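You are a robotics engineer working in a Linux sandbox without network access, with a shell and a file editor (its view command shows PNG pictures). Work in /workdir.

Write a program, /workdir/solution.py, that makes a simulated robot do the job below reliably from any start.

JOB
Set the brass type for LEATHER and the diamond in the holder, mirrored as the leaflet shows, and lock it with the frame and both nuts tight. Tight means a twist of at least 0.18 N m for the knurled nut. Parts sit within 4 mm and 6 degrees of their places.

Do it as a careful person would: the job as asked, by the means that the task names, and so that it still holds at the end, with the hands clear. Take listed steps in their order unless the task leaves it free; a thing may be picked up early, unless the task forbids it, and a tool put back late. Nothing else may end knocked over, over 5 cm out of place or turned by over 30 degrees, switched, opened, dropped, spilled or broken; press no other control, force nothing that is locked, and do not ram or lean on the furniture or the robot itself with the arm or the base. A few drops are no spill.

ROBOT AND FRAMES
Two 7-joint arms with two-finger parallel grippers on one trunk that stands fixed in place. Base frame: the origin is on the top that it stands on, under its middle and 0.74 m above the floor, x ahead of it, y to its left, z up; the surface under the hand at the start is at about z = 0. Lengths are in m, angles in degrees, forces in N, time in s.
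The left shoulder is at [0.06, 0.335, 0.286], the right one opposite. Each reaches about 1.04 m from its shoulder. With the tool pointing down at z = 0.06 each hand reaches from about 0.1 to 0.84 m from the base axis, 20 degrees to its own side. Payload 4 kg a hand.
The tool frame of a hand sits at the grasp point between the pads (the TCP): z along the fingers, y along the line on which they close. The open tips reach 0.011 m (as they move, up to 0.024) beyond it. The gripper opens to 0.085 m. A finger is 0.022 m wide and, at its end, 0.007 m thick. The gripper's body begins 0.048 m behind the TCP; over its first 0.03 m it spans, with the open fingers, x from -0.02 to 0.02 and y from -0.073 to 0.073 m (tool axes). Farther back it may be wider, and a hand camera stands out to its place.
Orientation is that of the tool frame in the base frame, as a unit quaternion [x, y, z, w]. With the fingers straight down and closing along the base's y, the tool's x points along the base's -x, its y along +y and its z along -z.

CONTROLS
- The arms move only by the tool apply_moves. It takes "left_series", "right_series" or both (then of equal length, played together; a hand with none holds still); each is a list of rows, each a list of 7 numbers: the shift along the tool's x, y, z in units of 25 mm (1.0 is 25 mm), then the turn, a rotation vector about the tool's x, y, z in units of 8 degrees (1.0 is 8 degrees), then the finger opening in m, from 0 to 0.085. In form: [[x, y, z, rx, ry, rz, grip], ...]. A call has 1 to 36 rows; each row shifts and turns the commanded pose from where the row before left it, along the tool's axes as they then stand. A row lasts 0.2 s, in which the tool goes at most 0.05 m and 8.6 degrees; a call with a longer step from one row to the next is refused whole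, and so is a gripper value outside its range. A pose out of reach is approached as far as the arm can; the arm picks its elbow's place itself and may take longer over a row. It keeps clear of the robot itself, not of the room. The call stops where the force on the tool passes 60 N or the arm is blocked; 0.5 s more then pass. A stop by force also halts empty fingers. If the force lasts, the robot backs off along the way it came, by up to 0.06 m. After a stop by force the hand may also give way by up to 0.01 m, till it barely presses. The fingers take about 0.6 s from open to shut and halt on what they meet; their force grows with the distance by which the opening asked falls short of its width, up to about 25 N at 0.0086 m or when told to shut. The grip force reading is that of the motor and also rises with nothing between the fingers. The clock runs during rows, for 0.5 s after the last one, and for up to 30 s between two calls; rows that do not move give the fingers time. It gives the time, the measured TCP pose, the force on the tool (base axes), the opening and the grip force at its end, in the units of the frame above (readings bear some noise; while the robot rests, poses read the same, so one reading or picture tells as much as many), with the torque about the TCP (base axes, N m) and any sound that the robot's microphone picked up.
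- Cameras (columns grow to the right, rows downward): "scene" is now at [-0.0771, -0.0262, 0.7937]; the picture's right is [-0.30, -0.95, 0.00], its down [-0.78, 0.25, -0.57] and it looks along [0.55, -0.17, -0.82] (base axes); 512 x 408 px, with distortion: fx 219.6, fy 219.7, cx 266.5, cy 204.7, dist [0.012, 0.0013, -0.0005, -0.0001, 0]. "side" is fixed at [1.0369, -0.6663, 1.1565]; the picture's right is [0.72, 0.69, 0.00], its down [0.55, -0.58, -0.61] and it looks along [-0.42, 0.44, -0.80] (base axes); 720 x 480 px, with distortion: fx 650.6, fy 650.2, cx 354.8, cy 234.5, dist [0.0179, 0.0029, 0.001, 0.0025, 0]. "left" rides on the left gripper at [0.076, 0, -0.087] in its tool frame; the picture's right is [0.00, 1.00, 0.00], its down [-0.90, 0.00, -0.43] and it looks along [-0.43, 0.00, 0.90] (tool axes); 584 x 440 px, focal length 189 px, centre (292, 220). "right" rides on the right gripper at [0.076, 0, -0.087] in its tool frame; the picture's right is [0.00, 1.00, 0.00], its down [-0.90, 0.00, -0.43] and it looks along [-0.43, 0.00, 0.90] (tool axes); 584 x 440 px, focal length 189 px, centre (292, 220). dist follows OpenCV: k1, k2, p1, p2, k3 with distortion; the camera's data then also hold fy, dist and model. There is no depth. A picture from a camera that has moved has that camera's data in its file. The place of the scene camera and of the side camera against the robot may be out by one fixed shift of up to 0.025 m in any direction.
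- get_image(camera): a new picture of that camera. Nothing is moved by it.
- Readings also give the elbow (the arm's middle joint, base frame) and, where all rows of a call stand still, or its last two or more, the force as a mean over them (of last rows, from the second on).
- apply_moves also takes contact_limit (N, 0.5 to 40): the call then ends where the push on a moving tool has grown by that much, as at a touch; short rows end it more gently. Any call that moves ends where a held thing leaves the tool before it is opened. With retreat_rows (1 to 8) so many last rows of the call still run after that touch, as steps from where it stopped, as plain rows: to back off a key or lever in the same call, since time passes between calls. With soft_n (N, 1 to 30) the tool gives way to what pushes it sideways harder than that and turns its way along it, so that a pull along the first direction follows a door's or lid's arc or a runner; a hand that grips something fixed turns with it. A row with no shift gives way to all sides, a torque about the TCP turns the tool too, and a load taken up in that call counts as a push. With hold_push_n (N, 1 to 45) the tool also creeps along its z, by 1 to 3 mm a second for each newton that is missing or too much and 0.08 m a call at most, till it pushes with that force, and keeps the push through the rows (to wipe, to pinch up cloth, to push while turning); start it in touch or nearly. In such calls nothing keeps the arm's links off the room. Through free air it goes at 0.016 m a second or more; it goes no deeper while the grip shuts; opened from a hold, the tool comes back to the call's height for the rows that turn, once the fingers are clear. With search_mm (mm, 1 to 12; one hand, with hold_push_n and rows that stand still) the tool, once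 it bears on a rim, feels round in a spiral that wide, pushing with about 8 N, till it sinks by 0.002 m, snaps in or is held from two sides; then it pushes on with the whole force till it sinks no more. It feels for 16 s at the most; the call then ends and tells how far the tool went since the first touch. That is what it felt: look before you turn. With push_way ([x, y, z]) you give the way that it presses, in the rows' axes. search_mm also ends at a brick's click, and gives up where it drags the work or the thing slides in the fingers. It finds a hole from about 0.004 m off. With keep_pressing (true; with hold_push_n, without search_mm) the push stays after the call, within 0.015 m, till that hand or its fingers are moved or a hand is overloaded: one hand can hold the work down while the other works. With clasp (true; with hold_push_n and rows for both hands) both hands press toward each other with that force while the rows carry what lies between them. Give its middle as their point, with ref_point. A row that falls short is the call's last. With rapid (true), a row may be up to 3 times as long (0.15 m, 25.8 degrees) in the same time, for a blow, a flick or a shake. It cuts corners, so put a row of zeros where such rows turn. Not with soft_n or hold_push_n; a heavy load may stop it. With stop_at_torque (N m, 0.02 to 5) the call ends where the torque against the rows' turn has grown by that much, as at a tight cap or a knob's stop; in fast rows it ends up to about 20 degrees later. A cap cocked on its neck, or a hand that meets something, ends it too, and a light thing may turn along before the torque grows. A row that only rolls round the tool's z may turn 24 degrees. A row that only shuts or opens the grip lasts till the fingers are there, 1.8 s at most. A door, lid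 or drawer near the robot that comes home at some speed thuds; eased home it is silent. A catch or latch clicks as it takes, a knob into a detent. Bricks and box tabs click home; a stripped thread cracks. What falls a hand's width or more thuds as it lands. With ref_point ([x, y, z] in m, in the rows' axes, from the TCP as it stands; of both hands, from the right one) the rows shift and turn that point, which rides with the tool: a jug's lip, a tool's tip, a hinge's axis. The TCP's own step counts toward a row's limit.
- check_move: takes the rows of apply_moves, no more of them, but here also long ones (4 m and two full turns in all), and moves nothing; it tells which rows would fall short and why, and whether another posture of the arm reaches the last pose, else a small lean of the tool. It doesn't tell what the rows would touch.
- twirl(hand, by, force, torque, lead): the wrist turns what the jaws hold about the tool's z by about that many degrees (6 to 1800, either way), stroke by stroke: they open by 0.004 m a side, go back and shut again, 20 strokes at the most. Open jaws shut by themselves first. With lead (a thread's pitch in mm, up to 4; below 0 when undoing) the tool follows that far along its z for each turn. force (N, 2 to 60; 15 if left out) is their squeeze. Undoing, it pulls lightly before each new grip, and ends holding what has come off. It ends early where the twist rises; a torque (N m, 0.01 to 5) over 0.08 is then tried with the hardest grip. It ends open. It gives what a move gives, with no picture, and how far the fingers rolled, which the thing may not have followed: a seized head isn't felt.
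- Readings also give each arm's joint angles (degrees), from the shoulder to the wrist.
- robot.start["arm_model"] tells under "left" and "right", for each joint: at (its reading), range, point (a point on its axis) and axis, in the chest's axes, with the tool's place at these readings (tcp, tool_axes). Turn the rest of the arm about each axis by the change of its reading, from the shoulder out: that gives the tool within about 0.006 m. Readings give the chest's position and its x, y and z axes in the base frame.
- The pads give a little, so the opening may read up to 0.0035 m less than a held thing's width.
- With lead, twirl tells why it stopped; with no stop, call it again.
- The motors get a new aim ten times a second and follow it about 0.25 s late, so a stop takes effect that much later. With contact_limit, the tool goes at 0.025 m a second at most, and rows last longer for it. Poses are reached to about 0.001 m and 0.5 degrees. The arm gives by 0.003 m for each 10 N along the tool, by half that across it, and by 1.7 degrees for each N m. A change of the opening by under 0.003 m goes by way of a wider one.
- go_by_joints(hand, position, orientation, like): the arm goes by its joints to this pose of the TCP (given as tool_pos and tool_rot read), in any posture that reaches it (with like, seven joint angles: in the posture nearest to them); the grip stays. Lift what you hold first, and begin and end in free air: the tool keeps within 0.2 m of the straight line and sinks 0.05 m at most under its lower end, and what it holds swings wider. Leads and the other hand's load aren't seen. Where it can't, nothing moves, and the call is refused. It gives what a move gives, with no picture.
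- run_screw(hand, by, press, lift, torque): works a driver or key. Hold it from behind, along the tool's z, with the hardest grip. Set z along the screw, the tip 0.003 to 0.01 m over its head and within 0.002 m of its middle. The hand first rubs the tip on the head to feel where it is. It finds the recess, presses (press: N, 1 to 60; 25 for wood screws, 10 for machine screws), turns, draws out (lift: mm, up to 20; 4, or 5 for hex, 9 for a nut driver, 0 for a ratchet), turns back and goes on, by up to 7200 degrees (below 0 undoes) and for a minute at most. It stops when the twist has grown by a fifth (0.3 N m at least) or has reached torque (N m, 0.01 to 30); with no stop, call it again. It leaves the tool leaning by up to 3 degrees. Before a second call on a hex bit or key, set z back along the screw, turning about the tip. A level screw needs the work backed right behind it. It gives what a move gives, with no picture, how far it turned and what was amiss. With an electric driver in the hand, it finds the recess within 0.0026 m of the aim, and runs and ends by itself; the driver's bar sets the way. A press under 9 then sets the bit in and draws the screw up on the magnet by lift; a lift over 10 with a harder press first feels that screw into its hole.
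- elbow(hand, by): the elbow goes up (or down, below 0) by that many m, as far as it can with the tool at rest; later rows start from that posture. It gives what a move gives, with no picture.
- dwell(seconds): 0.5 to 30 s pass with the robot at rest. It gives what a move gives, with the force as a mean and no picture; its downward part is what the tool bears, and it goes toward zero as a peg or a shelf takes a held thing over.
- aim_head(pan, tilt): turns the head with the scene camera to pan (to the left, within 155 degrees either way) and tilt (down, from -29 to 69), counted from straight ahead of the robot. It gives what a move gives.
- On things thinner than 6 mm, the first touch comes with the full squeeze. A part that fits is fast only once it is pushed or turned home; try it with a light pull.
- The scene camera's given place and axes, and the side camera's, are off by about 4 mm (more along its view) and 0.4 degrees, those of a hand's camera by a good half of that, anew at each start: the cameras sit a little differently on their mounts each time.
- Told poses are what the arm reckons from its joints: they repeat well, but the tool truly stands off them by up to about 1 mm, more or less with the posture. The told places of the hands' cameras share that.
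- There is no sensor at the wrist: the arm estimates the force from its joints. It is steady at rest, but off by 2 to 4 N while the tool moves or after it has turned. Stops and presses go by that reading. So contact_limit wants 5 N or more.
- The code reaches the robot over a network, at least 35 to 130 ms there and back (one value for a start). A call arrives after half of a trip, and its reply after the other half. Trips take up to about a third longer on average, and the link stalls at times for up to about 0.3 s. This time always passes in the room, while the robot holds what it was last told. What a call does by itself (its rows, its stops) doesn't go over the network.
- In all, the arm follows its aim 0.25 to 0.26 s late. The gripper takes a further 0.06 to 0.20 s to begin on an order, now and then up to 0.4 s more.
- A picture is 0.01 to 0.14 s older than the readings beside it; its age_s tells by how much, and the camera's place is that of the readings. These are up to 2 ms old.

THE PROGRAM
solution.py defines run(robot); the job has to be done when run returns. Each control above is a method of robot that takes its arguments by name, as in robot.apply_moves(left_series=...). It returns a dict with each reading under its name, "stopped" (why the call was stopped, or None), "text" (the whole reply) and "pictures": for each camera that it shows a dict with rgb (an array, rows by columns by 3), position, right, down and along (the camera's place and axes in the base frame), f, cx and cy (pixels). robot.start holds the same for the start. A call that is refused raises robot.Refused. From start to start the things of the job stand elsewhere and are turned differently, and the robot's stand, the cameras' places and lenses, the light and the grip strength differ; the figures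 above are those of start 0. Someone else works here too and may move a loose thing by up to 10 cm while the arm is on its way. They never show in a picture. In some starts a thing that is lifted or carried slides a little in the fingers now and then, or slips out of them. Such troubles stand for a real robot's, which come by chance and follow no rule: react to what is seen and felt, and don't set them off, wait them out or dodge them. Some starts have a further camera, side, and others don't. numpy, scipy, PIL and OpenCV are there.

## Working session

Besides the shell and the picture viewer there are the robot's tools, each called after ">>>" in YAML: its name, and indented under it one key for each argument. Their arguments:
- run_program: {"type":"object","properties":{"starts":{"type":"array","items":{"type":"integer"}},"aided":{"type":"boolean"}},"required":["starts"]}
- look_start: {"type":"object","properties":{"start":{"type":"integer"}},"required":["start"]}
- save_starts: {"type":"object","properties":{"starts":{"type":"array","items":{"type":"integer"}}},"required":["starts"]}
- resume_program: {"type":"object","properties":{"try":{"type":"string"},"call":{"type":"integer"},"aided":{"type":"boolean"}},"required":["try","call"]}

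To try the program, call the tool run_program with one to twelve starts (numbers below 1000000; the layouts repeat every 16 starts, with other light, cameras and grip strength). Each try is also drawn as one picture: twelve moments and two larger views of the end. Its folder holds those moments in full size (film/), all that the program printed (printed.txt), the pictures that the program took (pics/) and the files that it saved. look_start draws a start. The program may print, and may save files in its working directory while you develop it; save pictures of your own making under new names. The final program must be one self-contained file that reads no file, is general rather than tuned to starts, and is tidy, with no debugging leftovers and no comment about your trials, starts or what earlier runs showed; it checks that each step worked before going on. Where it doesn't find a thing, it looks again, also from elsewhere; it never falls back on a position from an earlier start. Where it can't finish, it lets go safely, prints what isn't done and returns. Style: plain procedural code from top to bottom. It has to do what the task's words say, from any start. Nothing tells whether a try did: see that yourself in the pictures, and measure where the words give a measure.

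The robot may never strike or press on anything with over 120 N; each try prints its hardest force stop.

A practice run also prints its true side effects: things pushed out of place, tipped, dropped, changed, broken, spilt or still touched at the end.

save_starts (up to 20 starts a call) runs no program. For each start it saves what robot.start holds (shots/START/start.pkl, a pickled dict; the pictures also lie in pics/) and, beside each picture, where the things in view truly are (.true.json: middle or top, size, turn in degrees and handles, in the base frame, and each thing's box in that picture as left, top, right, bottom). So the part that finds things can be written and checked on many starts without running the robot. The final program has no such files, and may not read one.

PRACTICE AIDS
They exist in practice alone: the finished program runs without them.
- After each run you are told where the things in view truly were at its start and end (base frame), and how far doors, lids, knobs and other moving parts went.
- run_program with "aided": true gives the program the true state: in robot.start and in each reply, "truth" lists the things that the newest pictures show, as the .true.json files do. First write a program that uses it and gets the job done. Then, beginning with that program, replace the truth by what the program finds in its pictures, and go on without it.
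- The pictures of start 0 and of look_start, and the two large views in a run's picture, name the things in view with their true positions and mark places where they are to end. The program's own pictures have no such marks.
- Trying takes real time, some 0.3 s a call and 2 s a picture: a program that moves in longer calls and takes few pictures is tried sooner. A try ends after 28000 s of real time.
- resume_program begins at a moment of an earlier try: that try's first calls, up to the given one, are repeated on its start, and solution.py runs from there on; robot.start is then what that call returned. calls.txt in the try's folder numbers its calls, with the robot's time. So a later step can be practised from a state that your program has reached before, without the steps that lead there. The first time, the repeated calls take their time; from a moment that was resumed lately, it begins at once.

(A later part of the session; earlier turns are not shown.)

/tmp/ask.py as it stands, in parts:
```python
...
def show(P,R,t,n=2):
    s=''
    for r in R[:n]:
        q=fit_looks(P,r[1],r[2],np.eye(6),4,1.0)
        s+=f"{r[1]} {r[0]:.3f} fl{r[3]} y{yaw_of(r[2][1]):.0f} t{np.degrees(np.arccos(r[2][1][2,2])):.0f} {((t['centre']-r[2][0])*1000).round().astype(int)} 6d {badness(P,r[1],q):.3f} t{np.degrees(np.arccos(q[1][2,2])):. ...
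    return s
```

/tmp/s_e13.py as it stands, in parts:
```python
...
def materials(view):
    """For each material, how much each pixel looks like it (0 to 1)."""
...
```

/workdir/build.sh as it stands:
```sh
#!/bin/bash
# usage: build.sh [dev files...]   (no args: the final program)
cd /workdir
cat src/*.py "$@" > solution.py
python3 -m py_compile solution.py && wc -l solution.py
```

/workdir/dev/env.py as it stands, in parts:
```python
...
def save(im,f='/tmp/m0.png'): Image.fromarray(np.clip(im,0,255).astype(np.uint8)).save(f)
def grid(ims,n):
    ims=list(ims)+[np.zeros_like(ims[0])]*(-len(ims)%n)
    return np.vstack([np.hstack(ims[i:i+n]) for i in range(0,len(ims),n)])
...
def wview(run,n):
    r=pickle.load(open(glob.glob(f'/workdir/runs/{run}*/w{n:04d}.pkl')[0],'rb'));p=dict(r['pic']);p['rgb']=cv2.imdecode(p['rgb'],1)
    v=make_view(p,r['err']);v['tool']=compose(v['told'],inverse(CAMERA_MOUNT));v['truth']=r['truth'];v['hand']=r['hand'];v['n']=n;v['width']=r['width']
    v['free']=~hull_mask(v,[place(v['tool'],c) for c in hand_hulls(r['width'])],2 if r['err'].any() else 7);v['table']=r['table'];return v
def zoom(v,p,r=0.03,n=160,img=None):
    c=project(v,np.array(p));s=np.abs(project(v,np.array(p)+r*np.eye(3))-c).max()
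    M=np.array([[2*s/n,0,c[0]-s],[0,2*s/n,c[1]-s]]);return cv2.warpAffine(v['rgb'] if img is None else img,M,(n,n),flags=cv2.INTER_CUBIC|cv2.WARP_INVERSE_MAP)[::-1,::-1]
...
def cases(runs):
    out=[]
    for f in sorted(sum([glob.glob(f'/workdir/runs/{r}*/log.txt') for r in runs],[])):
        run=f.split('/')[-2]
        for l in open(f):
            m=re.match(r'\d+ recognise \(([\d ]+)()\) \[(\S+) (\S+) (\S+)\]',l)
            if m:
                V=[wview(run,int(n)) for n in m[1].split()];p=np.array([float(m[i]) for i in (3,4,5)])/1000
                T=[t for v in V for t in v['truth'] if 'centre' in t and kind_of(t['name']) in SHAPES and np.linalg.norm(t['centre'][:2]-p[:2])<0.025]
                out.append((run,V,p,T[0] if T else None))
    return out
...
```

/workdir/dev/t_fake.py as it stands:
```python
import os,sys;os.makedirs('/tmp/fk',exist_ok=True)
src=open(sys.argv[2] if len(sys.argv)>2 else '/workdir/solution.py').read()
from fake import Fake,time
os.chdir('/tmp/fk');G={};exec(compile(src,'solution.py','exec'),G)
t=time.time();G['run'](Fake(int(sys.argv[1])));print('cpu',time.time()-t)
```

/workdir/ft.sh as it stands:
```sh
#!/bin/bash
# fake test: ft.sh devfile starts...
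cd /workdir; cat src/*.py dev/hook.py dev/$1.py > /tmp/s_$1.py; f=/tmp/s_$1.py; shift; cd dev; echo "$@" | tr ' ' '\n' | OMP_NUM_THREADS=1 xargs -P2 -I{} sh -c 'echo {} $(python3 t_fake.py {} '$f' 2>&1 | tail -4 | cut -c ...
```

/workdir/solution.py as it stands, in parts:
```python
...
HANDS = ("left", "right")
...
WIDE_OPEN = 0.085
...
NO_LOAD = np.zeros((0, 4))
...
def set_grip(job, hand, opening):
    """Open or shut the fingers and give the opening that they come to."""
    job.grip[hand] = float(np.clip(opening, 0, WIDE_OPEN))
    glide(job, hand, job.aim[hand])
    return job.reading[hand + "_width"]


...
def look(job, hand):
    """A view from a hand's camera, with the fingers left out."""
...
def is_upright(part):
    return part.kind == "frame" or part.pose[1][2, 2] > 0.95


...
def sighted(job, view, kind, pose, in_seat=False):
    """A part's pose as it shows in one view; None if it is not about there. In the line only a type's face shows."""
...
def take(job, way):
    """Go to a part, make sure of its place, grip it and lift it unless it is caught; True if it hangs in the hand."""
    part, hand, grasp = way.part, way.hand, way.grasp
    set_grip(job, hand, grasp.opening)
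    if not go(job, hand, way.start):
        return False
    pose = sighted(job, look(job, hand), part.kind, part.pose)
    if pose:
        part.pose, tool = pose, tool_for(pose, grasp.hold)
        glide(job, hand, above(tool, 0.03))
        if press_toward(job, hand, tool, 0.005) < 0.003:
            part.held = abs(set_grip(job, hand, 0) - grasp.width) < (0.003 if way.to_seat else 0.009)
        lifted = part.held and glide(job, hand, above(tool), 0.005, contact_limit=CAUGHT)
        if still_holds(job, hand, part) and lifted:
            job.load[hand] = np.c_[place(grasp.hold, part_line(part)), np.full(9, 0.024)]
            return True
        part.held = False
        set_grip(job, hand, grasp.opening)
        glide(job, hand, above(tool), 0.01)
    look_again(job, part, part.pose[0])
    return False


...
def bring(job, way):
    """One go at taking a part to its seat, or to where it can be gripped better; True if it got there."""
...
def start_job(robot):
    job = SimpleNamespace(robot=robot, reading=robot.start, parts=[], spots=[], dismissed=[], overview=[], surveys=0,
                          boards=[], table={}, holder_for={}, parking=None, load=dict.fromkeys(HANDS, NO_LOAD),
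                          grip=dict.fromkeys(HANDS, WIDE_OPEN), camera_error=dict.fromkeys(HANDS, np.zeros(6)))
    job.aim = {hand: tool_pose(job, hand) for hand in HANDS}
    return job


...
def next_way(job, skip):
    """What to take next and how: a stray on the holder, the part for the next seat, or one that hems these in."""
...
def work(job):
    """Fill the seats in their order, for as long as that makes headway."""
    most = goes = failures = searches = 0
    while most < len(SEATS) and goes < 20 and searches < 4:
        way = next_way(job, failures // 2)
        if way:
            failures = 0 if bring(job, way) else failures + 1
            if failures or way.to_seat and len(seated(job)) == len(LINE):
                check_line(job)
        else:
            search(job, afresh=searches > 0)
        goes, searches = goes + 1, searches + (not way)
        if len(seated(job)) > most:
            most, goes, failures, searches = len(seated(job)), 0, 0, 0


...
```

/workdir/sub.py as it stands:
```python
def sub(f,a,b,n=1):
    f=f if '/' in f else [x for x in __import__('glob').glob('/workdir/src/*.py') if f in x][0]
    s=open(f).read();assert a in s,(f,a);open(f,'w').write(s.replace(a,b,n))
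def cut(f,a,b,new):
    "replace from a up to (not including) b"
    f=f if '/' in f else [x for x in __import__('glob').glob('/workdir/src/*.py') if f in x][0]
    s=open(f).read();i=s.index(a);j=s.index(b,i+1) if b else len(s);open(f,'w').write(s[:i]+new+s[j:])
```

>>> run_program:
  starts: [99,100,101,102,103,104,105,106,107,108,109,110]
  aided: true

```text
start 99: the program ran to its end; ended at 1411 s after 596 calls; force stops 0; side effects: none; picture: runs/031_start99/film.png
truly, at the start (base frame, m): letter l type middle [0.295, -0.209, 0.012], turned -19.0 degrees; letter e type middle [0.345, 0.054, 0.012], turned -155.0 degrees; letter a type middle [0.244, -0.203, 0.012], turned 21.0 degrees; letter t type middle [0.108, 0.08, 0.021], turned 65.0 degrees; letter h type middle [0.256, 0.158, 0.012], turned 138.0 degrees; letter e type middle [0.46, 0.111, 0.012], turned -82.0 degrees; letter r type middle [0.435, -0.163, 0.012], turned 143.0 degrees; diamond type middle [0.053, -0.124, 0.012], turned 161.0 degrees; locking frame middle [0.791, -0.005, 0.024], turned 101.0 degrees; knurled nut middle [0.594, 0.176, 0.012], turned -33.0 degrees; knurled nut middle [0.659, -0.171, 0.012], turned -69.0 degrees; leaflet middle [0.434, 0.323, 0.133], turned -3.0 degrees; type board middle [0.2, -0.012, 0.005], turned 0.0 degrees; letter n type middle [0.174, -0.074, 0.021], turned -2.0 degrees; letter f type middle [0.122, -0.012, 0.021], turned 5.0 degrees
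truly, at the end (base frame, m): letter l type middle [0.562, -0.043, 0.036], turned 0.0 degrees; letter e type middle [0.475, -0.042, 0.036], turned 0.0 degrees; letter a type middle [0.529, -0.042, 0.036], turned 0.0 degrees; letter t type middle [0.51, -0.042, 0.036], turned 0.0 degrees; letter h type middle [0.492, -0.042, 0.036], turned 180.0 degrees; letter e type middle [0.547, -0.042, 0.036], turned 0.0 degrees; letter r type middle [0.456, -0.042, 0.036], turned 0.0 degrees; diamond type middle [0.439, -0.042, 0.036], turned 0.0 degrees; locking frame middle [0.501, -0.043, 0.035], turned 180.0 degrees; knurled nut middle [0.605, -0.042, 0.048], turned -55.0 degrees; knurled nut middle [0.395, -0.042, 0.048], turned -89.0 degrees
Done: the type is set and locked.

start 100: the program ran to its end; ended at 1998 s after 969 calls; force stops 0; side effects: none; picture: runs/031_start100/film.png
truly, at the start (base frame, m): letter l type middle [0.281, -0.131, 0.008], turned 63.0 degrees; letter e type middle [0.194, -0.171, 0.012], turned -127.0 degrees; letter a type middle [0.55, 0.034, 0.012], turned -147.0 degrees; letter t type middle [0.134, 0.046, 0.021], turned 114.0 degrees; letter h type middle [0.455, 0.096, 0.012], turned -77.0 degrees; letter e type middle [0.504, 0.101, 0.012], turned 23.0 degrees; letter r type middle [0.215, -0.236, 0.012], turned -59.0 degrees; diamond type middle [0.243, 0.19, 0.012], turned 78.0 degrees; locking frame middle [0.797, 0.028, 0.024], turned 57.0 degrees; knurled nut middle [0.518, -0.231, 0.012], turned 14.0 degrees; knurled nut middle [0.797, -0.113, 0.021], turned -18.0 degrees; type board middle [0.2, -0.012, 0.005], turned 0.0 degrees; leaflet middle [0.568, 0.307, 0.133], turned -4.0 degrees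; letter n type middle [0.174, -0.074, 0.021], turned -2.0 degrees; letter f type middle [0.122, -0.012, 0.021], turned 5.0 degrees
truly, at the end (base frame, m): letter l type middle [0.562, -0.042, 0.036], turned 0.0 degrees; letter e type middle [0.547, -0.041, 0.036], turned 0.0 degrees; letter a type middle [0.529, -0.042, 0.036], turned 0.0 degrees; letter t type middle [0.51, -0.041, 0.036], turned 0.0 degrees; letter h type middle [0.492, -0.041, 0.036], turned 0.0 degrees; letter e type middle [0.475, -0.042, 0.036], turned 0.0 degrees; letter r type middle [0.456, -0.041, 0.036], turned 0.0 degrees; diamond type middle [0.439, -0.042, 0.036], turned 0.0 degrees; locking frame middle [0.5, -0.041, 0.035], turned 0.0 degrees; knurled nut middle [0.395, -0.042, 0.048], turned 65.0 degrees; knurled nut middle [0.605, -0.042, 0.048], turned -18.0 degrees
Done: the type is set and locked.

start 101: the program ran to its end; ended at 2058 s after 1053 calls; force stops 0; side effects: none; picture: runs/031_start101/film.png
truly, at the start (base frame, m): letter l type middle [0.339, -0.004, 0.008], turned 130.0 degrees; letter e type middle [0.581, -0.159, 0.012], turned -20.0 degrees; letter a type middle [0.1, 0.052, 0.021], turned 150.0 degrees; letter t type middle [0.467, 0.057, 0.012], turned -138.0 degrees; letter h type middle [0.381, 0.063, 0.012], turned -147.0 degrees; letter e type middle [0.159, -0.222, 0.012], turned -117.0 degrees; letter r type middle [0.086, -0.131, 0.012], turned -156.0 degrees; diamond type middle [0.044, -0.088, 0.012], turned 177.0 degrees; locking frame middle [0.744, -0.093, 0.024], turned 99.0 degrees; knurled nut middle [0.591, -0.212, 0.012], turned -88.0 degrees; knurled nut middle [0.868, 0.082, 0.012], turned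 -102.0 degrees; leaflet middle [0.492, 0.325, 0.133], turned 0.0 degrees; letter n type middle [0.174, -0.074, 0.021], turned -2.0 degrees; type board middle [0.2, -0.012, 0.005], turned 0.0 degrees
truly, at the end (base frame, m): letter l type middle [0.562, -0.042, 0.036], turned 0.0 degrees; letter e type middle [0.547, -0.042, 0.036], turned 0.0 degrees; letter a type middle [0.529, -0.042, 0.036], turned 0.0 degrees; letter t type middle [0.51, -0.042, 0.036], turned 0.0 degrees; letter h type middle [0.492, -0.042, 0.036], turned -180.0 degrees; letter e type middle [0.475, -0.042, 0.036], turned 0.0 degrees; letter r type middle [0.456, -0.042, 0.036], turned 0.0 degrees; diamond type middle [0.439, -0.042, 0.036], turned 180.0 degrees; locking frame middle [0.5, -0.041, 0.035], turned 180.0 degrees; knurled nut middle [0.395, -0.042, 0.048], turned -53.0 degrees; knurled nut middle [0.605, -0.042, 0.048], turned -118.0 degrees
Done: the type is set and locked.

start 102: the program ran to its end; ended at 1996 s after 910 calls; force stops 0; side effects: none; picture: runs/031_start102/film.png
truly, at the start (base frame, m): letter l type middle [0.406, -0.005, 0.012], turned 63.0 degrees; letter e type middle [0.285, -0.256, 0.012], turned 135.0 degrees; letter a type middle [0.297, 0.08, 0.021], turned -132.0 degrees; letter t type middle [-0.041, -0.116, 0.012], turned -23.0 degrees; letter h type middle [0.426, -0.115, 0.012], turned -21.0 degrees; letter e type middle [0.328, -0.327, 0.012], turned 169.0 degrees; letter r type middle [0.495, -0.118, 0.012], turned -28.0 degrees; diamond type middle [0.191, -0.151, 0.012], turned 9.0 degrees; locking frame middle [0.558, -0.512, 0.024], turned 48.0 degrees; knurled nut middle [0.566, -0.304,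 0.012], turned 137.0 degrees; knurled nut middle [0.54, -0.176, 0.012], turned -73.0 degrees; leaflet middle [0.673, -0.068, 0.133], turned -50.0 degrees; frame rest middle [0.587, -0.539, 0.011], turned -42.0 degrees; type board middle [0.217, 0.038, 0.005], turned -39.0 degrees
truly, at the end (base frame, m): letter l type middle [0.439, -0.286, 0.036], turned -45.0 degrees; letter e type middle [0.377, -0.224, 0.036], turned -45.0 degrees; letter a type middle [0.415, -0.262, 0.036], turned -45.0 degrees; letter t type middle [0.402, -0.249, 0.036], turned -45.0 degrees; letter h type middle [0.389, -0.236, 0.036], turned 135.0 degrees; letter e type middle [0.428, -0.275, 0.036], turned -45.0 degrees; letter r type middle [0.364, -0.211, 0.036], turned -44.0 degrees; diamond type middle [0.352, -0.198, 0.036], turned -45.0 degrees; locking frame middle [0.395, -0.241, 0.035], turned -45.0 degrees; knurled nut middle [0.469, -0.316, 0.048], turned 133.0 degrees; knurled nut middle [0.32, -0.168, 0.048], turned -23.0 degrees
Done: the type is set and locked.

start 103: the program ran to its end; ended at 1664 s after 782 calls; force stops 0; side effects: none; picture: runs/031_start103/film.png
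truly, at the start (base frame, m): letter l type middle [0.237, -0.189, 0.012], turned -169.0 degrees; letter e type middle [0.474, 0.063, 0.012], turned 69.0 degrees; letter a type middle [0.146, 0.123, 0.01], turned -122.0 degrees; letter t type middle [0.5, -0.138, 0.012], turned -80.0 degrees; letter h type middle [0.387, -0.256, 0.012], turned 35.0 degrees; letter e type middle [0.197, 0.034, 0.021], turned -92.0 degrees; letter r type middle [0.316, 0.235, 0.012], turned -40.0 degrees; diamond type middle [0.402, 0.045, 0.012], turned -84.0 degrees; locking frame middle [0.805, -0.077, 0.024], turned 75.0 degrees; knurled nut middle [0.644, 0.099, 0.012], turned -107.0 degrees; knurled nut middle [0.614, -0.142, 0.012], turned -113.0 degrees; leaflet middle [0.577, 0.273, 0.133], turned 1.0 degrees; type board middle [0.206, 0.004, 0.005], turned -4.0 degrees; letter n type middle [0.175, -0.057, 0.021], turned -6.0 degrees; letter f type middle [0.128, 0.009, 0.021], turned 1.0 degrees
truly, at the end (base frame, m): letter l type middle [0.562, -0.042, 0.036], turned 0.0 degrees; letter e type middle [0.475, -0.042, 0.036], turned 0.0 degrees; letter a type middle [0.529, -0.043, 0.036], turned 0.0 degrees; letter t type middle [0.51, -0.043, 0.036], turned 0.0 degrees; letter h type middle [0.492, -0.042, 0.036], turned 0.0 degrees; letter e type middle [0.547, -0.042, 0.036], turned 0.0 degrees; letter r type middle [0.455, -0.043, 0.036], turned 0.0 degrees; diamond type middle [0.437, -0.043, 0.036], turned 0.0 degrees; locking frame middle [0.501, -0.043, 0.035], turned 0.0 degrees; knurled nut middle [0.605, -0.042, 0.048], turned -39.0 degrees; knurled nut middle [0.395, -0.042, 0.048], turned -143.0 degrees
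Done: the type is set and locked.

start 104: the program ran to its end; ended at 2010 s after 924 calls; force stops 0; side effects: none; picture: runs/031_start104/film.png
truly, at the start (base frame, m): letter l type middle [0.028, -0.182, 0.012], turned 43.0 degrees; letter e type middle [0.257, 0.114, 0.012], turned -46.0 degrees; letter a type middle [0.137, -0.244, 0.012], turned 175.0 degrees; letter t type middle [0.391, -0.104, 0.012], turned 96.0 degrees; letter h type middle [0.096, -0.17, 0.012], turned -75.0 degrees; letter e type middle [0.328, -0.071, 0.012], turned -1.0 degrees; letter r type middle [0.141, 0.121, 0.012], turned -118.0 degrees; diamond type middle [0.202, -0.219, 0.012], turned -76.0 degrees; locking frame middle [0.574, -0.467, 0.024], turned 67.0 degrees; knurled nut middle [0.678, -0.262, 0.012], turned 145.0 degrees; knurled nut middle [0.718, -0.446, 0.021], turned 31.0 degrees; leaflet middle [0.534, 0.032, 0.133], turned -58.0 degrees; frame rest middle [0.611, -0.483, 0.011], turned -23.0 degrees; type board middle [0.204, -0.008, 0.005], turned -45.0 degrees
truly, at the end (base frame, m): letter l type middle [0.439, -0.286, 0.036], turned -45.0 degrees; letter e type middle [0.377, -0.224, 0.036], turned -45.0 degrees; letter a type middle [0.415, -0.262, 0.036], turned -45.0 degrees; letter t type middle [0.402, -0.249, 0.036], turned -45.0 degrees; letter h type middle [0.389, -0.236, 0.036], turned -45.0 degrees; letter e type middle [0.428, -0.275, 0.036], turned -45.0 degrees; letter r type middle [0.364, -0.211, 0.036], turned -45.0 degrees; diamond type middle [0.352, -0.199, 0.036], turned -45.0 degrees; locking frame middle [0.395, -0.241, 0.035], turned -45.0 degrees; knurled nut middle [0.469, -0.316, 0.048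], turned 159.0 degrees; knurled nut middle [0.32, -0.168, 0.048], turned 81.0 degrees
Done: the type is set and locked.

start 105: the program ran to its end; ended at 2154 s after 1073 calls; force stops 0; side effects: none; picture: runs/031_start105/film.png
truly, at the start (base frame, m): letter l type middle [0.328, -0.073, 0.008], turned 45.0 degrees; letter e type middle [0.435, 0.052, 0.012], turned -101.0 degrees; letter a type middle [0.193, 0.125, 0.012], turned 55.0 degrees; letter t type middle [0.363, 0.087, 0.012], turned -35.0 degrees; letter h type middle [0.098, -0.132, 0.021], turned 133.0 degrees; letter e type middle [0.381, -0.128, 0.012], turned -125.0 degrees; letter r type middle [0.479, -0.158, 0.012], turned 89.0 degrees; diamond type middle [0.476, 0.104, 0.012], turned 84.0 degrees; locking frame middle [0.805, -0.057, 0.024], turned 80.0 degrees; knurled nut middle [0.696, -0.053, 0.012], turned 95.0 degrees; knurled nut middle [0.886, -0.243, 0.012], turned -39.0 degrees; leaflet middle [0.479, 0.255, 0.133], turned 2.0 degrees; type board middle [0.196, -0.05, 0.005], turned -1.0 degrees; letter n type middle [0.168, -0.111, 0.021], turned -3.0 degrees
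truly, at the end (base frame, m): letter l type middle [0.562, -0.042, 0.036], turned 0.0 degrees; letter e type middle [0.475, -0.042, 0.036], turned 0.0 degrees; letter a type middle [0.529, -0.042, 0.036], turned 0.0 degrees; letter t type middle [0.51, -0.042, 0.036], turned 0.0 degrees; letter h type middle [0.492, -0.042, 0.036], turned 180.0 degrees; letter e type middle [0.547, -0.042, 0.036], turned 0.0 degrees; letter r type middle [0.456, -0.042, 0.036], turned 0.0 degrees; diamond type middle [0.439, -0.042, 0.036], turned 0.0 degrees; locking frame middle [0.5, -0.042, 0.035], turned 0.0 degrees; knurled nut middle [0.605, -0.042, 0.048], turned -5.0 degrees; knurled nut middle [0.395, -0.042, 0.048], turned 162.0 degrees
Done: the type is set and locked.

start 106: the program ran to its end; ended at 1533 s after 648 calls; force stops 0; side effects: none; picture: runs/031_start106/film.png
truly, at the start (base frame, m): letter l type middle [0.449, 0.161, 0.012], turned -102.0 degrees; letter e type middle [0.745, 0.453, 0.021], turned -67.0 degrees; letter a type middle [0.51, 0.498, 0.012], turned 3.0 degrees; letter t type middle [0.595, 0.238, 0.012], turned 106.0 degrees; letter h type middle [0.533, 0.206, 0.012], turned -87.0 degrees; letter e type middle [0.47, 0.631, 0.012], turned -52.0 degrees; letter r type middle [0.382, 0.431, 0.012], turned 23.0 degrees; diamond type middle [0.305, 0.319, 0.012], turned 43.0 degrees; locking frame middle [0.263, 0.036, 0.024], turned -39.0 degrees; knurled nut middle [0.083, -0.076, 0.012], turned -169.0 degrees; knurled nut middle [0.111, 0.127, 0.012], turned 19.0 degrees; letter n type middle [0.63, 0.49, 0.021], turned -133.0 degrees; frame rest middle [0.238, 0.005, 0.011], turned -129.0 degrees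; letter f type middle [0.711, 0.488, 0.021], turned -126.0 degrees; type board middle [0.66, 0.429, 0.005], turned -131.0 degrees; leaflet middle [0.686, 0.11, 0.133], turned -141.0 degrees
truly, at the end (base frame, m): letter l type middle [0.35, 0.198, 0.036], turned -135.0 degrees; letter e type middle [0.412, 0.26, 0.036], turned -135.0 degrees; letter a type middle [0.374, 0.221, 0.036], turned -135.0 degrees; letter t type middle [0.387, 0.235, 0.036], turned -135.0 degrees; letter h type middle [0.4, 0.248, 0.036], turned -135.0 degrees; letter e type middle [0.362, 0.208, 0.036], turned -135.0 degrees; letter r type middle [0.426, 0.274, 0.036], turned -133.0 degrees; diamond type middle [0.438, 0.286, 0.036], turned 45.0 degrees; locking frame middle [0.394, 0.241, 0.035], turned 45.0 degrees; knurled nut middle [0.469, 0.316, 0.048], turned -153.0 degrees; knurled nut middle [0.32, 0.168, 0.048], turned -15.0 degrees
Done: the type is set and locked.

start 107: the program ran to its end; ended at 1993 s after 1000 calls; force stops 0; side effects: none; picture: runs/031_start107/film.png
truly, at the start (base frame, m): letter l type middle [0.583, 0.035, 0.012], turned 88.0 degrees; letter e type middle [0.598, 0.137, 0.012], turned -148.0 degrees; letter a type middle [0.101, 0.11, 0.01], turned -74.0 degrees; letter t type middle [0.356, -0.112, 0.012], turned -81.0 degrees; letter h type middle [0.08, -0.237, 0.012], turned -146.0 degrees; letter e type middle [0.488, 0.132, 0.012], turned 155.0 degrees; letter r type middle [0.266, 0.208, 0.012], turned 24.0 degrees; diamond type middle [0.275, -0.124, 0.006], turned -68.0 degrees; locking frame middle [0.807, -0.006, 0.024], turned 74.0 degrees; knurled nut middle [0.665, 0.136, 0.012], turned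 -103.0 degrees; knurled nut middle [0.908, -0.061, 0.021], turned -146.0 degrees; leaflet middle [0.57, 0.316, 0.133], turned 3.0 degrees; letter n type middle [0.169, -0.07, 0.021], turned -1.0 degrees; type board middle [0.194, -0.007, 0.005], turned 1.0 degrees
truly, at the end (base frame, m): letter l type middle [0.562, -0.042, 0.036], turned 0.0 degrees; letter e type middle [0.547, -0.042, 0.036], turned 0.0 degrees; letter a type middle [0.529, -0.042, 0.036], turned 0.0 degrees; letter t type middle [0.51, -0.042, 0.036], turned 0.0 degrees; letter h type middle [0.492, -0.042, 0.036], turned 180.0 degrees; letter e type middle [0.475, -0.042, 0.036], turned -1.0 degrees; letter r type middle [0.455, -0.042, 0.036], turned 0.0 degrees; diamond type middle [0.438, -0.042, 0.036], turned 180.0 degrees; locking frame middle [0.5, -0.042, 0.035], turned 0.0 degrees; knurled nut middle [0.605, -0.042, 0.048], turned -139.0 degrees; knurled nut middle [0.395, -0.042, 0.048], turned -176.0 degrees
Done: the type is set and locked.

start 108: the program ran to its end; ended at 1416 s after 616 calls; force stops 0; side effects: none; picture: runs/031_start108/film.png
truly, at the start (base frame, m): letter l type middle [0.208, 0.036, 0.021], turned -49.0 degrees; letter e type middle [0.464, -0.126, 0.012], turned -57.0 degrees; letter a type middle [0.486, 0.071, 0.012], turned 35.0 degrees; letter t type middle [0.435, 0.091, 0.012], turned 107.0 degrees; letter h type middle [0.387, 0.079, 0.012], turned -11.0 degrees; letter e type middle [0.194, 0.237, 0.012], turned 179.0 degrees; letter r type middle [0.402, -0.153, 0.012], turned 60.0 degrees; diamond type middle [0.085, -0.232, 0.012], turned -83.0 degrees; locking frame middle [0.796, -0.039, 0.024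], turned 64.0 degrees; knurled nut middle [0.629, 0.073, 0.012], turned 111.0 degrees; knurled nut middle [0.939, -0.028, 0.021], turned -129.0 degrees; leaflet middle [0.584, 0.267, 0.133], turned 2.0 degrees; type board middle [0.187, -0.03, 0.005], turned 1.0 degrees; letter n type middle [0.162, -0.092, 0.021], turned -1.0 degrees
truly, at the end (base frame, m): letter l type middle [0.562, -0.042, 0.036], turned 0.0 degrees; letter e type middle [0.475, -0.042, 0.036], turned 0.0 degrees; letter a type middle [0.529, -0.042, 0.036], turned 0.0 degrees; letter t type middle [0.51, -0.042, 0.036], turned 0.0 degrees; letter h type middle [0.492, -0.042, 0.036], turned 0.0 degrees; letter e type middle [0.547, -0.043, 0.036], turned 0.0 degrees; letter r type middle [0.456, -0.043, 0.036], turned 0.0 degrees; diamond type middle [0.439, -0.042, 0.036], turned 180.0 degrees; locking frame middle [0.501, -0.042, 0.035], turned 0.0 degrees; knurled nut middle [0.395, -0.042, 0.048], turned 100.0 degrees; knurled nut middle [0.605, -0.042, 0.048], turned -134.0 degrees
Done: the type is set and locked.

start 109: the program ran to its end; ended at 1424 s after 625 calls; force stops 0; side effects: none; picture: runs/031_start109/film.png
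truly, at the start (base frame, m): letter l type middle [0.349, 0.068, 0.012], turned 174.0 degrees; letter e type middle [0.102, 0.071, 0.021], turned 35.0 degrees; letter a type middle [0.226, 0.18, 0.012], turned 106.0 degrees; letter t type middle [0.39, -0.149, 0.012], turned 113.0 degrees; letter h type middle [0.296, 0.066, 0.021], turned -155.0 degrees; letter e type middle [0.414, 0.038, 0.012], turned -50.0 degrees; letter r type middle [0.166, -0.142, 0.012], turned -18.0 degrees; diamond type middle [0.252, -0.176, 0.012], turned -99.0 degrees; locking frame middle [0.758, -0.024, 0.024], turned 88.0 degrees; knurled nut middle [0.486, 0.076, 0.012], turned -6.0 degrees; knurled nut middle [0.625, -0.151, 0.012], turned -37.0 degrees; leaflet middle [0.48, 0.306, 0.133], turned 2.0 degrees; letter n type middle [0.174, -0.074, 0.021], turned -2.0 degrees; type board middle [0.2, -0.012, 0.005], turned 0.0 degrees; letter f type middle [0.122, -0.012, 0.021], turned 5.0 degrees
truly, at the end (base frame, m): letter l type middle [0.562, -0.042, 0.036], turned 0.0 degrees; letter e type middle [0.547, -0.042, 0.036], turned 0.0 degrees; letter a type middle [0.529, -0.042, 0.036], turned 0.0 degrees; letter t type middle [0.51, -0.042, 0.036], turned 0.0 degrees; letter h type middle [0.492, -0.042, 0.036], turned -180.0 degrees; letter e type middle [0.474, -0.042, 0.036], turned 0.0 degrees; letter r type middle [0.455, -0.042, 0.036], turned 0.0 degrees; diamond type middle [0.438, -0.042, 0.036], turned 180.0 degrees; locking frame middle [0.501, -0.042, 0.035], turned 0.0 degrees; knurled nut middle [0.605, -0.042, 0.048], turned -163.0 degrees; knurled nut middle [0.395, -0.042, 0.048], turned -69.0 degrees
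Done: the type is set and locked.

start 110: the program ran to its end; ended at 1766 s after 844 calls; force stops 0; side effects: none; picture: runs/031_start110/film.png
truly, at the start (base frame, m): letter l type middle [0.21, 0.151, 0.012], turned -32.0 degrees; letter e type middle [0.21, -0.224, 0.012], turned 90.0 degrees; letter a type middle [0.386, 0.101, 0.012], turned -14.0 degrees; letter t type middle [0.367, 0.037, 0.012], turned -1.0 degrees; letter h type middle [0.301, -0.012, 0.021], turned 118.0 degrees; letter e type middle [0.158, 0.017, 0.021], turned -62.0 degrees; letter r type middle [0.507, 0.087, 0.012], turned -63.0 degrees; diamond type middle [0.463, 0.075, 0.012], turned 85.0 degrees; locking frame middle [0.773, 0.04, 0.024], turned 78.0 degrees; knurled nut middle [0.624, -0.182, 0.012], turned -126.0 degrees; knurled nut middle [0.56, -0.132, 0.012], turned 141.0 degrees; leaflet middle [0.436, 0.291, 0.133], turned 2.0 degrees; letter n type middle [0.174, -0.074, 0.021], turned -2.0 degrees; type board middle [0.2, -0.012, 0.005], turned 0.0 degrees; letter f type middle [0.122, -0.012, 0.021], turned 5.0 degrees
truly, at the end (base frame, m): letter l type middle [0.563, -0.042, 0.036], turned 0.0 degrees; letter e type middle [0.475, -0.042, 0.036], turned 0.0 degrees; letter a type middle [0.529, -0.042, 0.036], turned 0.0 degrees; letter t type middle [0.51, -0.042, 0.036], turned 0.0 degrees; letter h type middle [0.492, -0.042, 0.036], turned 180.0 degrees; letter e type middle [0.547, -0.042, 0.036], turned 0.0 degrees; letter r type middle [0.456, -0.042, 0.036], turned 0.0 degrees; diamond type middle [0.439, -0.042, 0.036], turned 0.0 degrees; locking frame middle [0.501, -0.042, 0.035], turned 0.0 degrees;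 knurled nut middle [0.605, -0.042, 0.048], turned -43.0 degrees; knurled nut middle [0.395, -0.042, 0.048], turned 169.0 degrees
Done: the type is set and locked.
```

```bash
cd /workdir; cp -r src dev/src_031; for d in runs/031_start*; do echo "$(basename $d) chaos $(grep -c CHAOS $d/log.txt) slipped $(grep -c slipped $d/log.txt) takefail $(grep -c 'TAKE FAILED' $d/log.txt) insfail $(grep -c 'insert FAILED' $d/log.txt) search $(grep -c ' search ' $d/log.txt) stopped $(grep -c STOPPED $d/log.txt) refused $(grep -c refused $d/log.txt) $(tail -1 $d/log.txt)"; done; grep -H "recognise" runs/031_start*/log.txt | grep -E "\([A-Z] off \[[^]]*\] -?[0-9.]+ ([1-9]|[1-7][0-9])\)" | sed -e 's/runs\/031_//' -e 's/\/log.txt//' | cut -c1-200
```

```text
031_start100 chaos 7 slipped 13 takefail 3 insfail 0 search 1 stopped 4 refused 5 1998 end cpu 129 calls 964
031_start101 chaos 6 slipped 9 takefail 0 insfail 0 search 1 stopped 5 refused 10 2058 end cpu 169 calls 1043
031_start102 chaos 6 slipped 9 takefail 1 insfail 0 search 1 stopped 2 refused 0 1996 end cpu 106 calls 910
031_start103 chaos 6 slipped 6 takefail 0 insfail 0 search 1 stopped 0 refused 3 1664 end cpu 85 calls 779
031_start104 chaos 4 slipped 4 takefail 6 insfail 0 search 3 stopped 0 refused 1 2010 end cpu 152 calls 923
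031_start105 chaos 6 slipped 10 takefail 7 insfail 0 search 1 stopped 2 refused 7 2154 end cpu 168 calls 1066
031_start106 chaos 4 slipped 4 takefail 0 insfail 1 search 1 stopped 0 refused 0 1533 end cpu 92.1 calls 648
031_start107 chaos 6 slipped 11 takefail 5 insfail 0 search 1 stopped 3 refused 4 1993 end cpu 115 calls 996
031_start108 chaos 5 slipped 5 takefail 0 insfail 0 search 1 stopped 0 refused 5 1416 end cpu 65.5 calls 611
031_start109 chaos 4 slipped 4 takefail 0 insfail 0 search 1 stopped 0 refused 3 1424 end cpu 67.4 calls 622
031_start110 chaos 6 slipped 6 takefail 1 insfail 1 search 1 stopped 0 refused 3 1766 end cpu 118 calls 841
031_start99 chaos 4 slipped 4 takefail 0 insfail 0 search 1 stopped 0 refused 1 1411 end cpu 57.4 calls 595
start102:695 recognise (395 397 399) [388 -245 38.6] ((T 0.151 0.024 -37 0.9) (T 0.151 0.024 -37 0.9) (T 0.153 0.024 -37 0.9)) (T off [-0.3 -1.3 -0.4] -44 21) cpu 7.04
start107:374 recognise (238 240 242) [537 -56.2 38.6] ((E 0.143 0.031 -6 0.9) (E 0.144 0.024 -8 0.9) (E 0.146 0.024 -2 0.9)) (E off [-0.4 -1.9 0.2] 0 33) cpu 8.63
start109:544 recognise (348 350 352) [456 -36 38.6] ((E 0.182 0.024 34 0.9) (E 0.182 0.024 33 0.9) (L 0.248 0.024 33 0.9)) (E off [-0.1 -0.5 0.1] 37 23) cpu 10.2
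start110:410 recognise (244 246 248) [424 -164 15.5] ((L 0.141 0 -134 0.4) (L 0.144 0 56 0.4) (D 0.158 0 39 -0.2)) (L off [-1.1 -0.4 2.3] -150 51) cpu 5.24
start110:444 recognise (266 268 270) [422 -163 15.5] ((L 0.138 0 -126 0.4) (L 0.144 0 57 0.4) (D 0.159 0 39 -0.2)) (L off [-0.9 -0.2 1.3] -150 51) cpu 2.82
```

```bash
cd /workdir; grep -H -B4 "TAKE FAILED" runs/031_start*/log.txt | grep -E "plan|sighted|press|FAILED" | sed -e 's/runs\/031_//' -e 's/\/log.txt//' | cut -c1-170 | head -60; grep -h "twirl 90" runs/031_start*/log.txt | awk '{print $5, $6, $7, $8}' | sort | uniq -c | sort -rn | head -12
```

```text
start100-410 sighted 234 D  [0 0 0 0 0 0] 0.0299 (L off [-1.2 -0.2 1.2] -31 180)
start100:442 TAKE FAILED
start100:1186 TAKE FAILED
start100-1269 press [0.4 -1.2 5.5] 0 stop (0.1 -0.3 1.2) w 23.7 0
start100:1289 TAKE FAILED
start102-855 sighted 494 L  [0 0 0 0 0 0] 0.131 (H off [-0.2 -1.1 -1.5] -121 94)
start102:887 TAKE FAILED
start104-642 == plan L [338 -214 39.2] skip 0 (right move lean 0 to [466 -171 16.4]) cpu 3.25
start104-652 sighted 370 L  [0 0 0 0 0 0] 0.0586 (T off [-2.1 3.4 1.8] -65 90)
start104:680 TAKE FAILED
start104-1027 == plan D [376 -222 35.4] skip 0 (right move lean 0 to [466 -171 11.4]) cpu 2.24
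start104-1032 sighted 591 D  [0 0 0 0 0 0] 0.223 (H off [-0.5 0.8 -2.4] 150 90)
start104:1056 TAKE FAILED
start104-1064 == plan D [377 -222 34.8] skip 1 (right move lean 0 to [466 -171 10.8]) cpu 2.44
start104-1069 sighted 618 D  [0 0 0 0 0 0] 0.237 (H off [-1.2 0.6 -1.8] 131 90)
start104:1092 TAKE FAILED
start104-1105 == plan D [376 -222 35.4] skip 1 (right move lean 15 to [466 -171 11.4]) cpu 2.35
start104-1111 sighted 645 D  [0 0 0 0 0 0] 0.243 (H off [-0.4 1.1 -2.4] 138 90)
start104:1135 TAKE FAILED
start104-1147 == plan D [376 -222 35.4] skip 2 (right move lean -25 to [317 -320 11.4]) cpu 2.25
start104-1160 sighted 672 D  NONE 0.184 (H off [-1.4 -0.1 -2.4] 131 90)
start104:1178 TAKE FAILED
start104-1192 == plan D [376 -223 35.4] skip 2 (right move lean -15 to [466 -171 11.4]) cpu 2.16
start104-1200 sighted 694 D  [0 0 0 0 0 0] 0.233 (H off [-0.9 1.1 -2.4] 131 90)
start104:1224 TAKE FAILED
start105-676 == plan L [503 -253 11.4] skip 0 (right turn lean 52 to [501 -252 13.6]) cpu 3.22
start105-686 sighted 418 L  NONE 0.691 (T off [-1.2 1.8 -0.4] 27 102)
start105:701 TAKE FAILED
start105-718 sighted 442 L  NONE 0.769 (T off [-1.3 2 -0.4] 27 102)
start105:743 TAKE FAILED
start105-749 == plan L [503 -253 11.4] skip 1 (right turn lean 59 to [441 -252 13.6]) cpu 3.07
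start105-759 sighted 472 L  NONE 0.335 (T off [-1 2.1 -0.4] 27 102)
start105:774 TAKE FAILED
start105-782 == plan L [503 -253 11.4] skip 1 (right turn lean 59 to [441 -252 13.6]) cpu 3.01
start105-791 sighted 496 L  NONE 0.538 (T off [-1.4 1.9 -0.4] 27 102)
start105:806 TAKE FAILED
start105-934 sighted 586 T  [0.5 0 0 0 0 1.2] 0.0621 (T off [-1 1.1 0] 168 0)
start105:958 TAKE FAILED
start105:1259 TAKE FAILED
start105:1827 TAKE FAILED
start107-298 sighted 190 E  [-0.4 0.1 0 0 0 -0.1] 0.0774 (E off [0.3 0.1 0] 159 0)
start107:324 TAKE FAILED
start107:454 TAKE FAILED
start107-665 sighted 419 A seat [0.9 -0.2 0 0 0 1.1] 0.0155 (A off [0.1 -0.5 0] 0 0)
start107-665 == plan T [356 -112 12] skip 0 (right seat lean 0 to [509 -41.6 36]) cpu 0.038
start107-670 sighted 426 T  NONE 0.576 (D off [-80.6 -11.9 -6] -68 90)
start107:678 TAKE FAILED
start107:1266 TAKE FAILED
start107-1688 sighted 947 nut  [-0.4 0.5 0 0 0 0] 0.115 (nut off [-0.1 -1.2 0.5] -133 3)
start107:1712 TAKE FAILED
start110-421 == plan L [425 -161 10.7] skip 1 (right turn lean -33 to [560 -201 12]) cpu 2.87
start110-428 sighted 257 L  NONE 0.339 (L off [-1.1 -0.4 2.3] -150 51)
start110:444 TAKE FAILED
     23 90 None  
     13 1 the twist at
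      5 2 the twist at
      1 66 the twist at
      1 63 the twist at
      1 62 the twist at
      1 61 the twist at
      1 47 the twist at
      1 30 the twist at
      1 11 the twist at
```

```bash
cd /workdir; ./build.sh; sed -n '/^1000 /,/^1300 /p' runs/031_start104/log.txt | head -0; awk '$1>=1015 && $1<=1300' runs/031_start104/log.txt | grep -v "LOOK\|check_line\|BRING\|seat" | cut -c1-190 | head -36; ./py <<'E'
ims=[]
for n in (418,442,472,496):
    v=wview('031_start105',n);p=np.array([.503,-.253,.0114])
    ims+= [zoom(v,p,0.04,200),zoom(v,p,0.04,200,np.dstack([materials(v)['brass']*255,materials(v)['brass']*255,255.*~v['free']]).astype(np.float32))]
for n in (591,618,645,694):
    v=wview('031_start104',n);p=np.array([.376,-.222,.035])
    ims+= [zoom(v,p,0.04,200)]
save(grid(ims,4))
E
```

```text
1739 solution.py
1027 == plan D [376 -222 35.4] skip 0 (right move lean 0 to [466 -171 11.4]) cpu 2.24
1032 sighted 591 D  [0 0 0 0 0 0] 0.223 (H off [-0.5 0.8 -2.4] 150 90)
1056 recognise (605 607 609) [376 -222 38.6] ((D 0.137 0.024 -133 -1) (D 0.137 0.024 47 -1) (D 0.144 0.024 34 -0.2)) (H off [-1.2 0.6 -1.8] 131 90) cpu 0.969
1056 TAKE FAILED
1064 == plan D [377 -222 34.8] skip 1 (right move lean 0 to [466 -171 10.8]) cpu 2.44
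1069 sighted 618 D  [0 0 0 0 0 0] 0.237 (H off [-1.2 0.6 -1.8] 131 90)
1092 recognise (632 634 636) [376 -222 38.6] ((D 0.144 0.024 34 -0.2) (D 0.144 0.024 -146 -0.2) (D 0.146 0.024 -86 0.4)) (H off [-0.4 1.1 -2.4] 138 90) cpu 6.87
1092 TAKE FAILED
1105 == plan D [376 -222 35.4] skip 1 (right move lean 15 to [466 -171 11.4]) cpu 2.35
1111 sighted 645 D  [0 0 0 0 0 0] 0.243 (H off [-0.4 1.1 -2.4] 138 90)
1135 recognise (659 661 663) [375 -222 38.6] ((D 0.147 0.024 34 -0.2) (D 0.147 0.024 -146 -0.2) (D 0.149 0.024 93 0.4)) (H off [-1.4 -0.1 -2.4] 131 90) cpu 6.42
1135 TAKE FAILED
1147 == plan D [376 -222 35.4] skip 2 (right move lean -25 to [317 -320 11.4]) cpu 2.25
1160 sighted 672 D  NONE 0.184 (H off [-1.4 -0.1 -2.4] 131 90)
1178 recognise (681 683 685) [377 -223 38.6] ((D 0.168 0.024 22 -0.2) (D 0.168 0.024 -158 -0.2) (D 0.173 0.031 -50 0)) (H off [-0.9 1.1 -2.4] 131 90) cpu 8.21
1178 TAKE FAILED
1192 == plan D [376 -223 35.4] skip 2 (right move lean -15 to [466 -171 11.4]) cpu 2.16
1200 sighted 694 D  [0 0 0 0 0 0] 0.233 (H off [-0.9 1.1 -2.4] 131 90)
1224 recognise (708 710 712) [377 -221 38.6] ((D 0.162 0.031 119 0) (D 0.162 0.031 -61 0) (L 0.167 0.024 35 -0.2)) (H off [-1 -0.9 -4.5] 122 90) cpu 7.43
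1224 TAKE FAILED
1238 == plan D [376 -219 37.5] skip 3 (right turn lean 41 to [317 -320 12.9]) cpu 2.3
1245 sighted 721 D  [0 0 0 0 0 0] 0.0681 (H off [-1 -0.9 -4.5] 122 90)
1272 press [0 -0.2 -0.9] 0.005 stop (-0.6 0.5 -0.3) w 19.3 26.2
1274 look at D [317 -320 12.9]
1289 recognise (742 744 746) [317 -320 15.5] ((H 0.082 0 119 1) (H 0.082 0 -61 1) (L 0.239 0 -144 1)) (H off [0.4 -0.3 0] -61 0) cpu 0.164
```

View /tmp/m0.png

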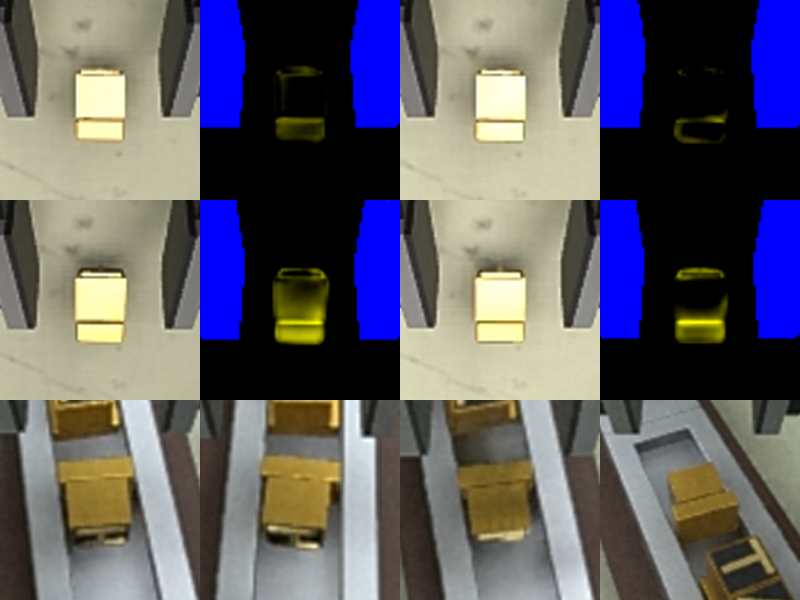

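```bash
cd /workdir; awk '$1>=591 && $1<=600' runs/031_start104/calls.txt | tr '\n' ';'; echo; awk '$1>=721 && $1<=728' runs/031_start104/calls.txt | tr '\n' ';'; echo
python3 - <<'E'
from sub import *
sub('80_handling','''    """Go to a part, make sure of its place, grip it and lift it unless it is caught; True if it hangs in the hand."""
''','''    """Go to a part, make sure of its place, grip it and lift it unless it is caught; True if it hangs in the hand.

    The flat side of a lying part may glare, so after a failure and a new look it is gripped even if it does not show.
    """
''')
sub('80_handling','''    pose = sighted(job, look(job, hand), part.kind, part.pose)
    if pose:
''','''    pose = sighted(job, look(job, hand), part.kind, part.pose)
    if not pose and job.failures and not is_upright(part):
        pose = part.pose
    if pose:
''')
sub('80_handling','''            part.held = abs(set_grip(job, hand, 0) - grasp.width) < (0.003 if way.to_seat else 0.009)
''','''            width = set_grip(job, hand, 0)
            part.held = (abs(width - grasp.width) < 0.003 if way.to_seat
                         else grasp.width - 0.009 < width < grasp.opening - 0.004)
''')
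sub('90_main','''    job = SimpleNamespace(robot=robot, reading=robot.start, parts=[], spots=[], dismissed=[], overview=[], surveys=0,
                          boards=[], table={}, holder_for={}, parking=None, load=dict.fromkeys(HANDS, NO_LOAD),
                          grip=dict.fromkeys(HANDS, WIDE_OPEN), camera_error=dict.fromkeys(HANDS, np.zeros(6)))
''','''    job = SimpleNamespace(robot=robot, reading=robot.start, parts=[], spots=[], dismissed=[], overview=[], boards=[],
                          surveys=0, failures=0, table={}, holder_for={}, parking=None,
                          load=dict.fromkeys(HANDS, NO_LOAD), grip=dict.fromkeys(HANDS, WIDE_OPEN),
                          camera_error=dict.fromkeys(HANDS, np.zeros(6)))
''')
sub('90_main','''    most = goes = failures = searches = 0
''','''    most = goes = searches = 0
''')
sub('90_main','''        way = next_way(job, failures // 2)
        if way:
            failures = 0 if bring(job, way) else failures + 1
            if failures or way.to_seat''','''        way = next_way(job, job.failures // 2)
        if way:
            job.failures = 0 if bring(job, way) else job.failures + 1
            if job.failures or way.to_seat''')
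sub('90_main','most, goes, failures, searches = len','most, goes, searches, job.failures = len')
E
awk 'length>120{print FILENAME": "FNR}' src/*.py; ./ft.sh e13 4 7 2>&1 | cut -c1-200; ./build.sh; grep -n "failures" solution.py; grep -n -i -E "truth|pickle|open\(|\bstart [0-9]|debug|trial|todo" solution.py; cp solution.py dev/solution_032.py
```

```text
591 1032.2 s get_image;592 1033.3 s apply_moves;593 1035.1 s apply_moves;594 1036.3 s apply_moves;595 1037.9 s apply_moves;596 1039.7 s apply_moves;597 1042.1 s go_by_joints;598 1043.5 s apply_moves;599 1043.7 s get_image;600 1045.7 s apply_moves;
721 1245.4 s get_image;722 1246.4 s apply_moves;723 1248.3 s apply_moves;724 1250.1 s apply_moves;725 1252.9 s apply_moves;726 1253.8 s apply_moves;727 1254.6 s apply_moves;728 1261.7 s go_by_joints;
7 L:l E:r A:r-35>l-33>r T:r H:r E:r R:r40^4>r D:r frame:r35 nut:l nut:r cpu 17.984819889068604
4 L:r-15>r-33>r E:l A:r T:r>r H:r E:r R:l D:r frame:r35 nut:r nut:r15>r cpu 25.535491466522217
1747 solution.py
1428:    if not pose and job.failures and not is_upright(part):
1592:                          surveys=0, failures=0, table={}, holder_for={}, parking=None,
1712:        way = next_way(job, job.failures // 2)
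1714:            job.failures = 0 if bring(job, way) else job.failures + 1
1715:            if job.failures or way.to_seat and len(seated(job)) == len(LINE):
1721:            most, goes, searches, job.failures = len(seated(job)), 0, 0, 0
805:        trials = [(errors(values + size * step), size) for size in (0.6, 1.2, 2.4)]
806:        better, size = min(trials, key=lambda trial: trial[0] @ trial[0])
```

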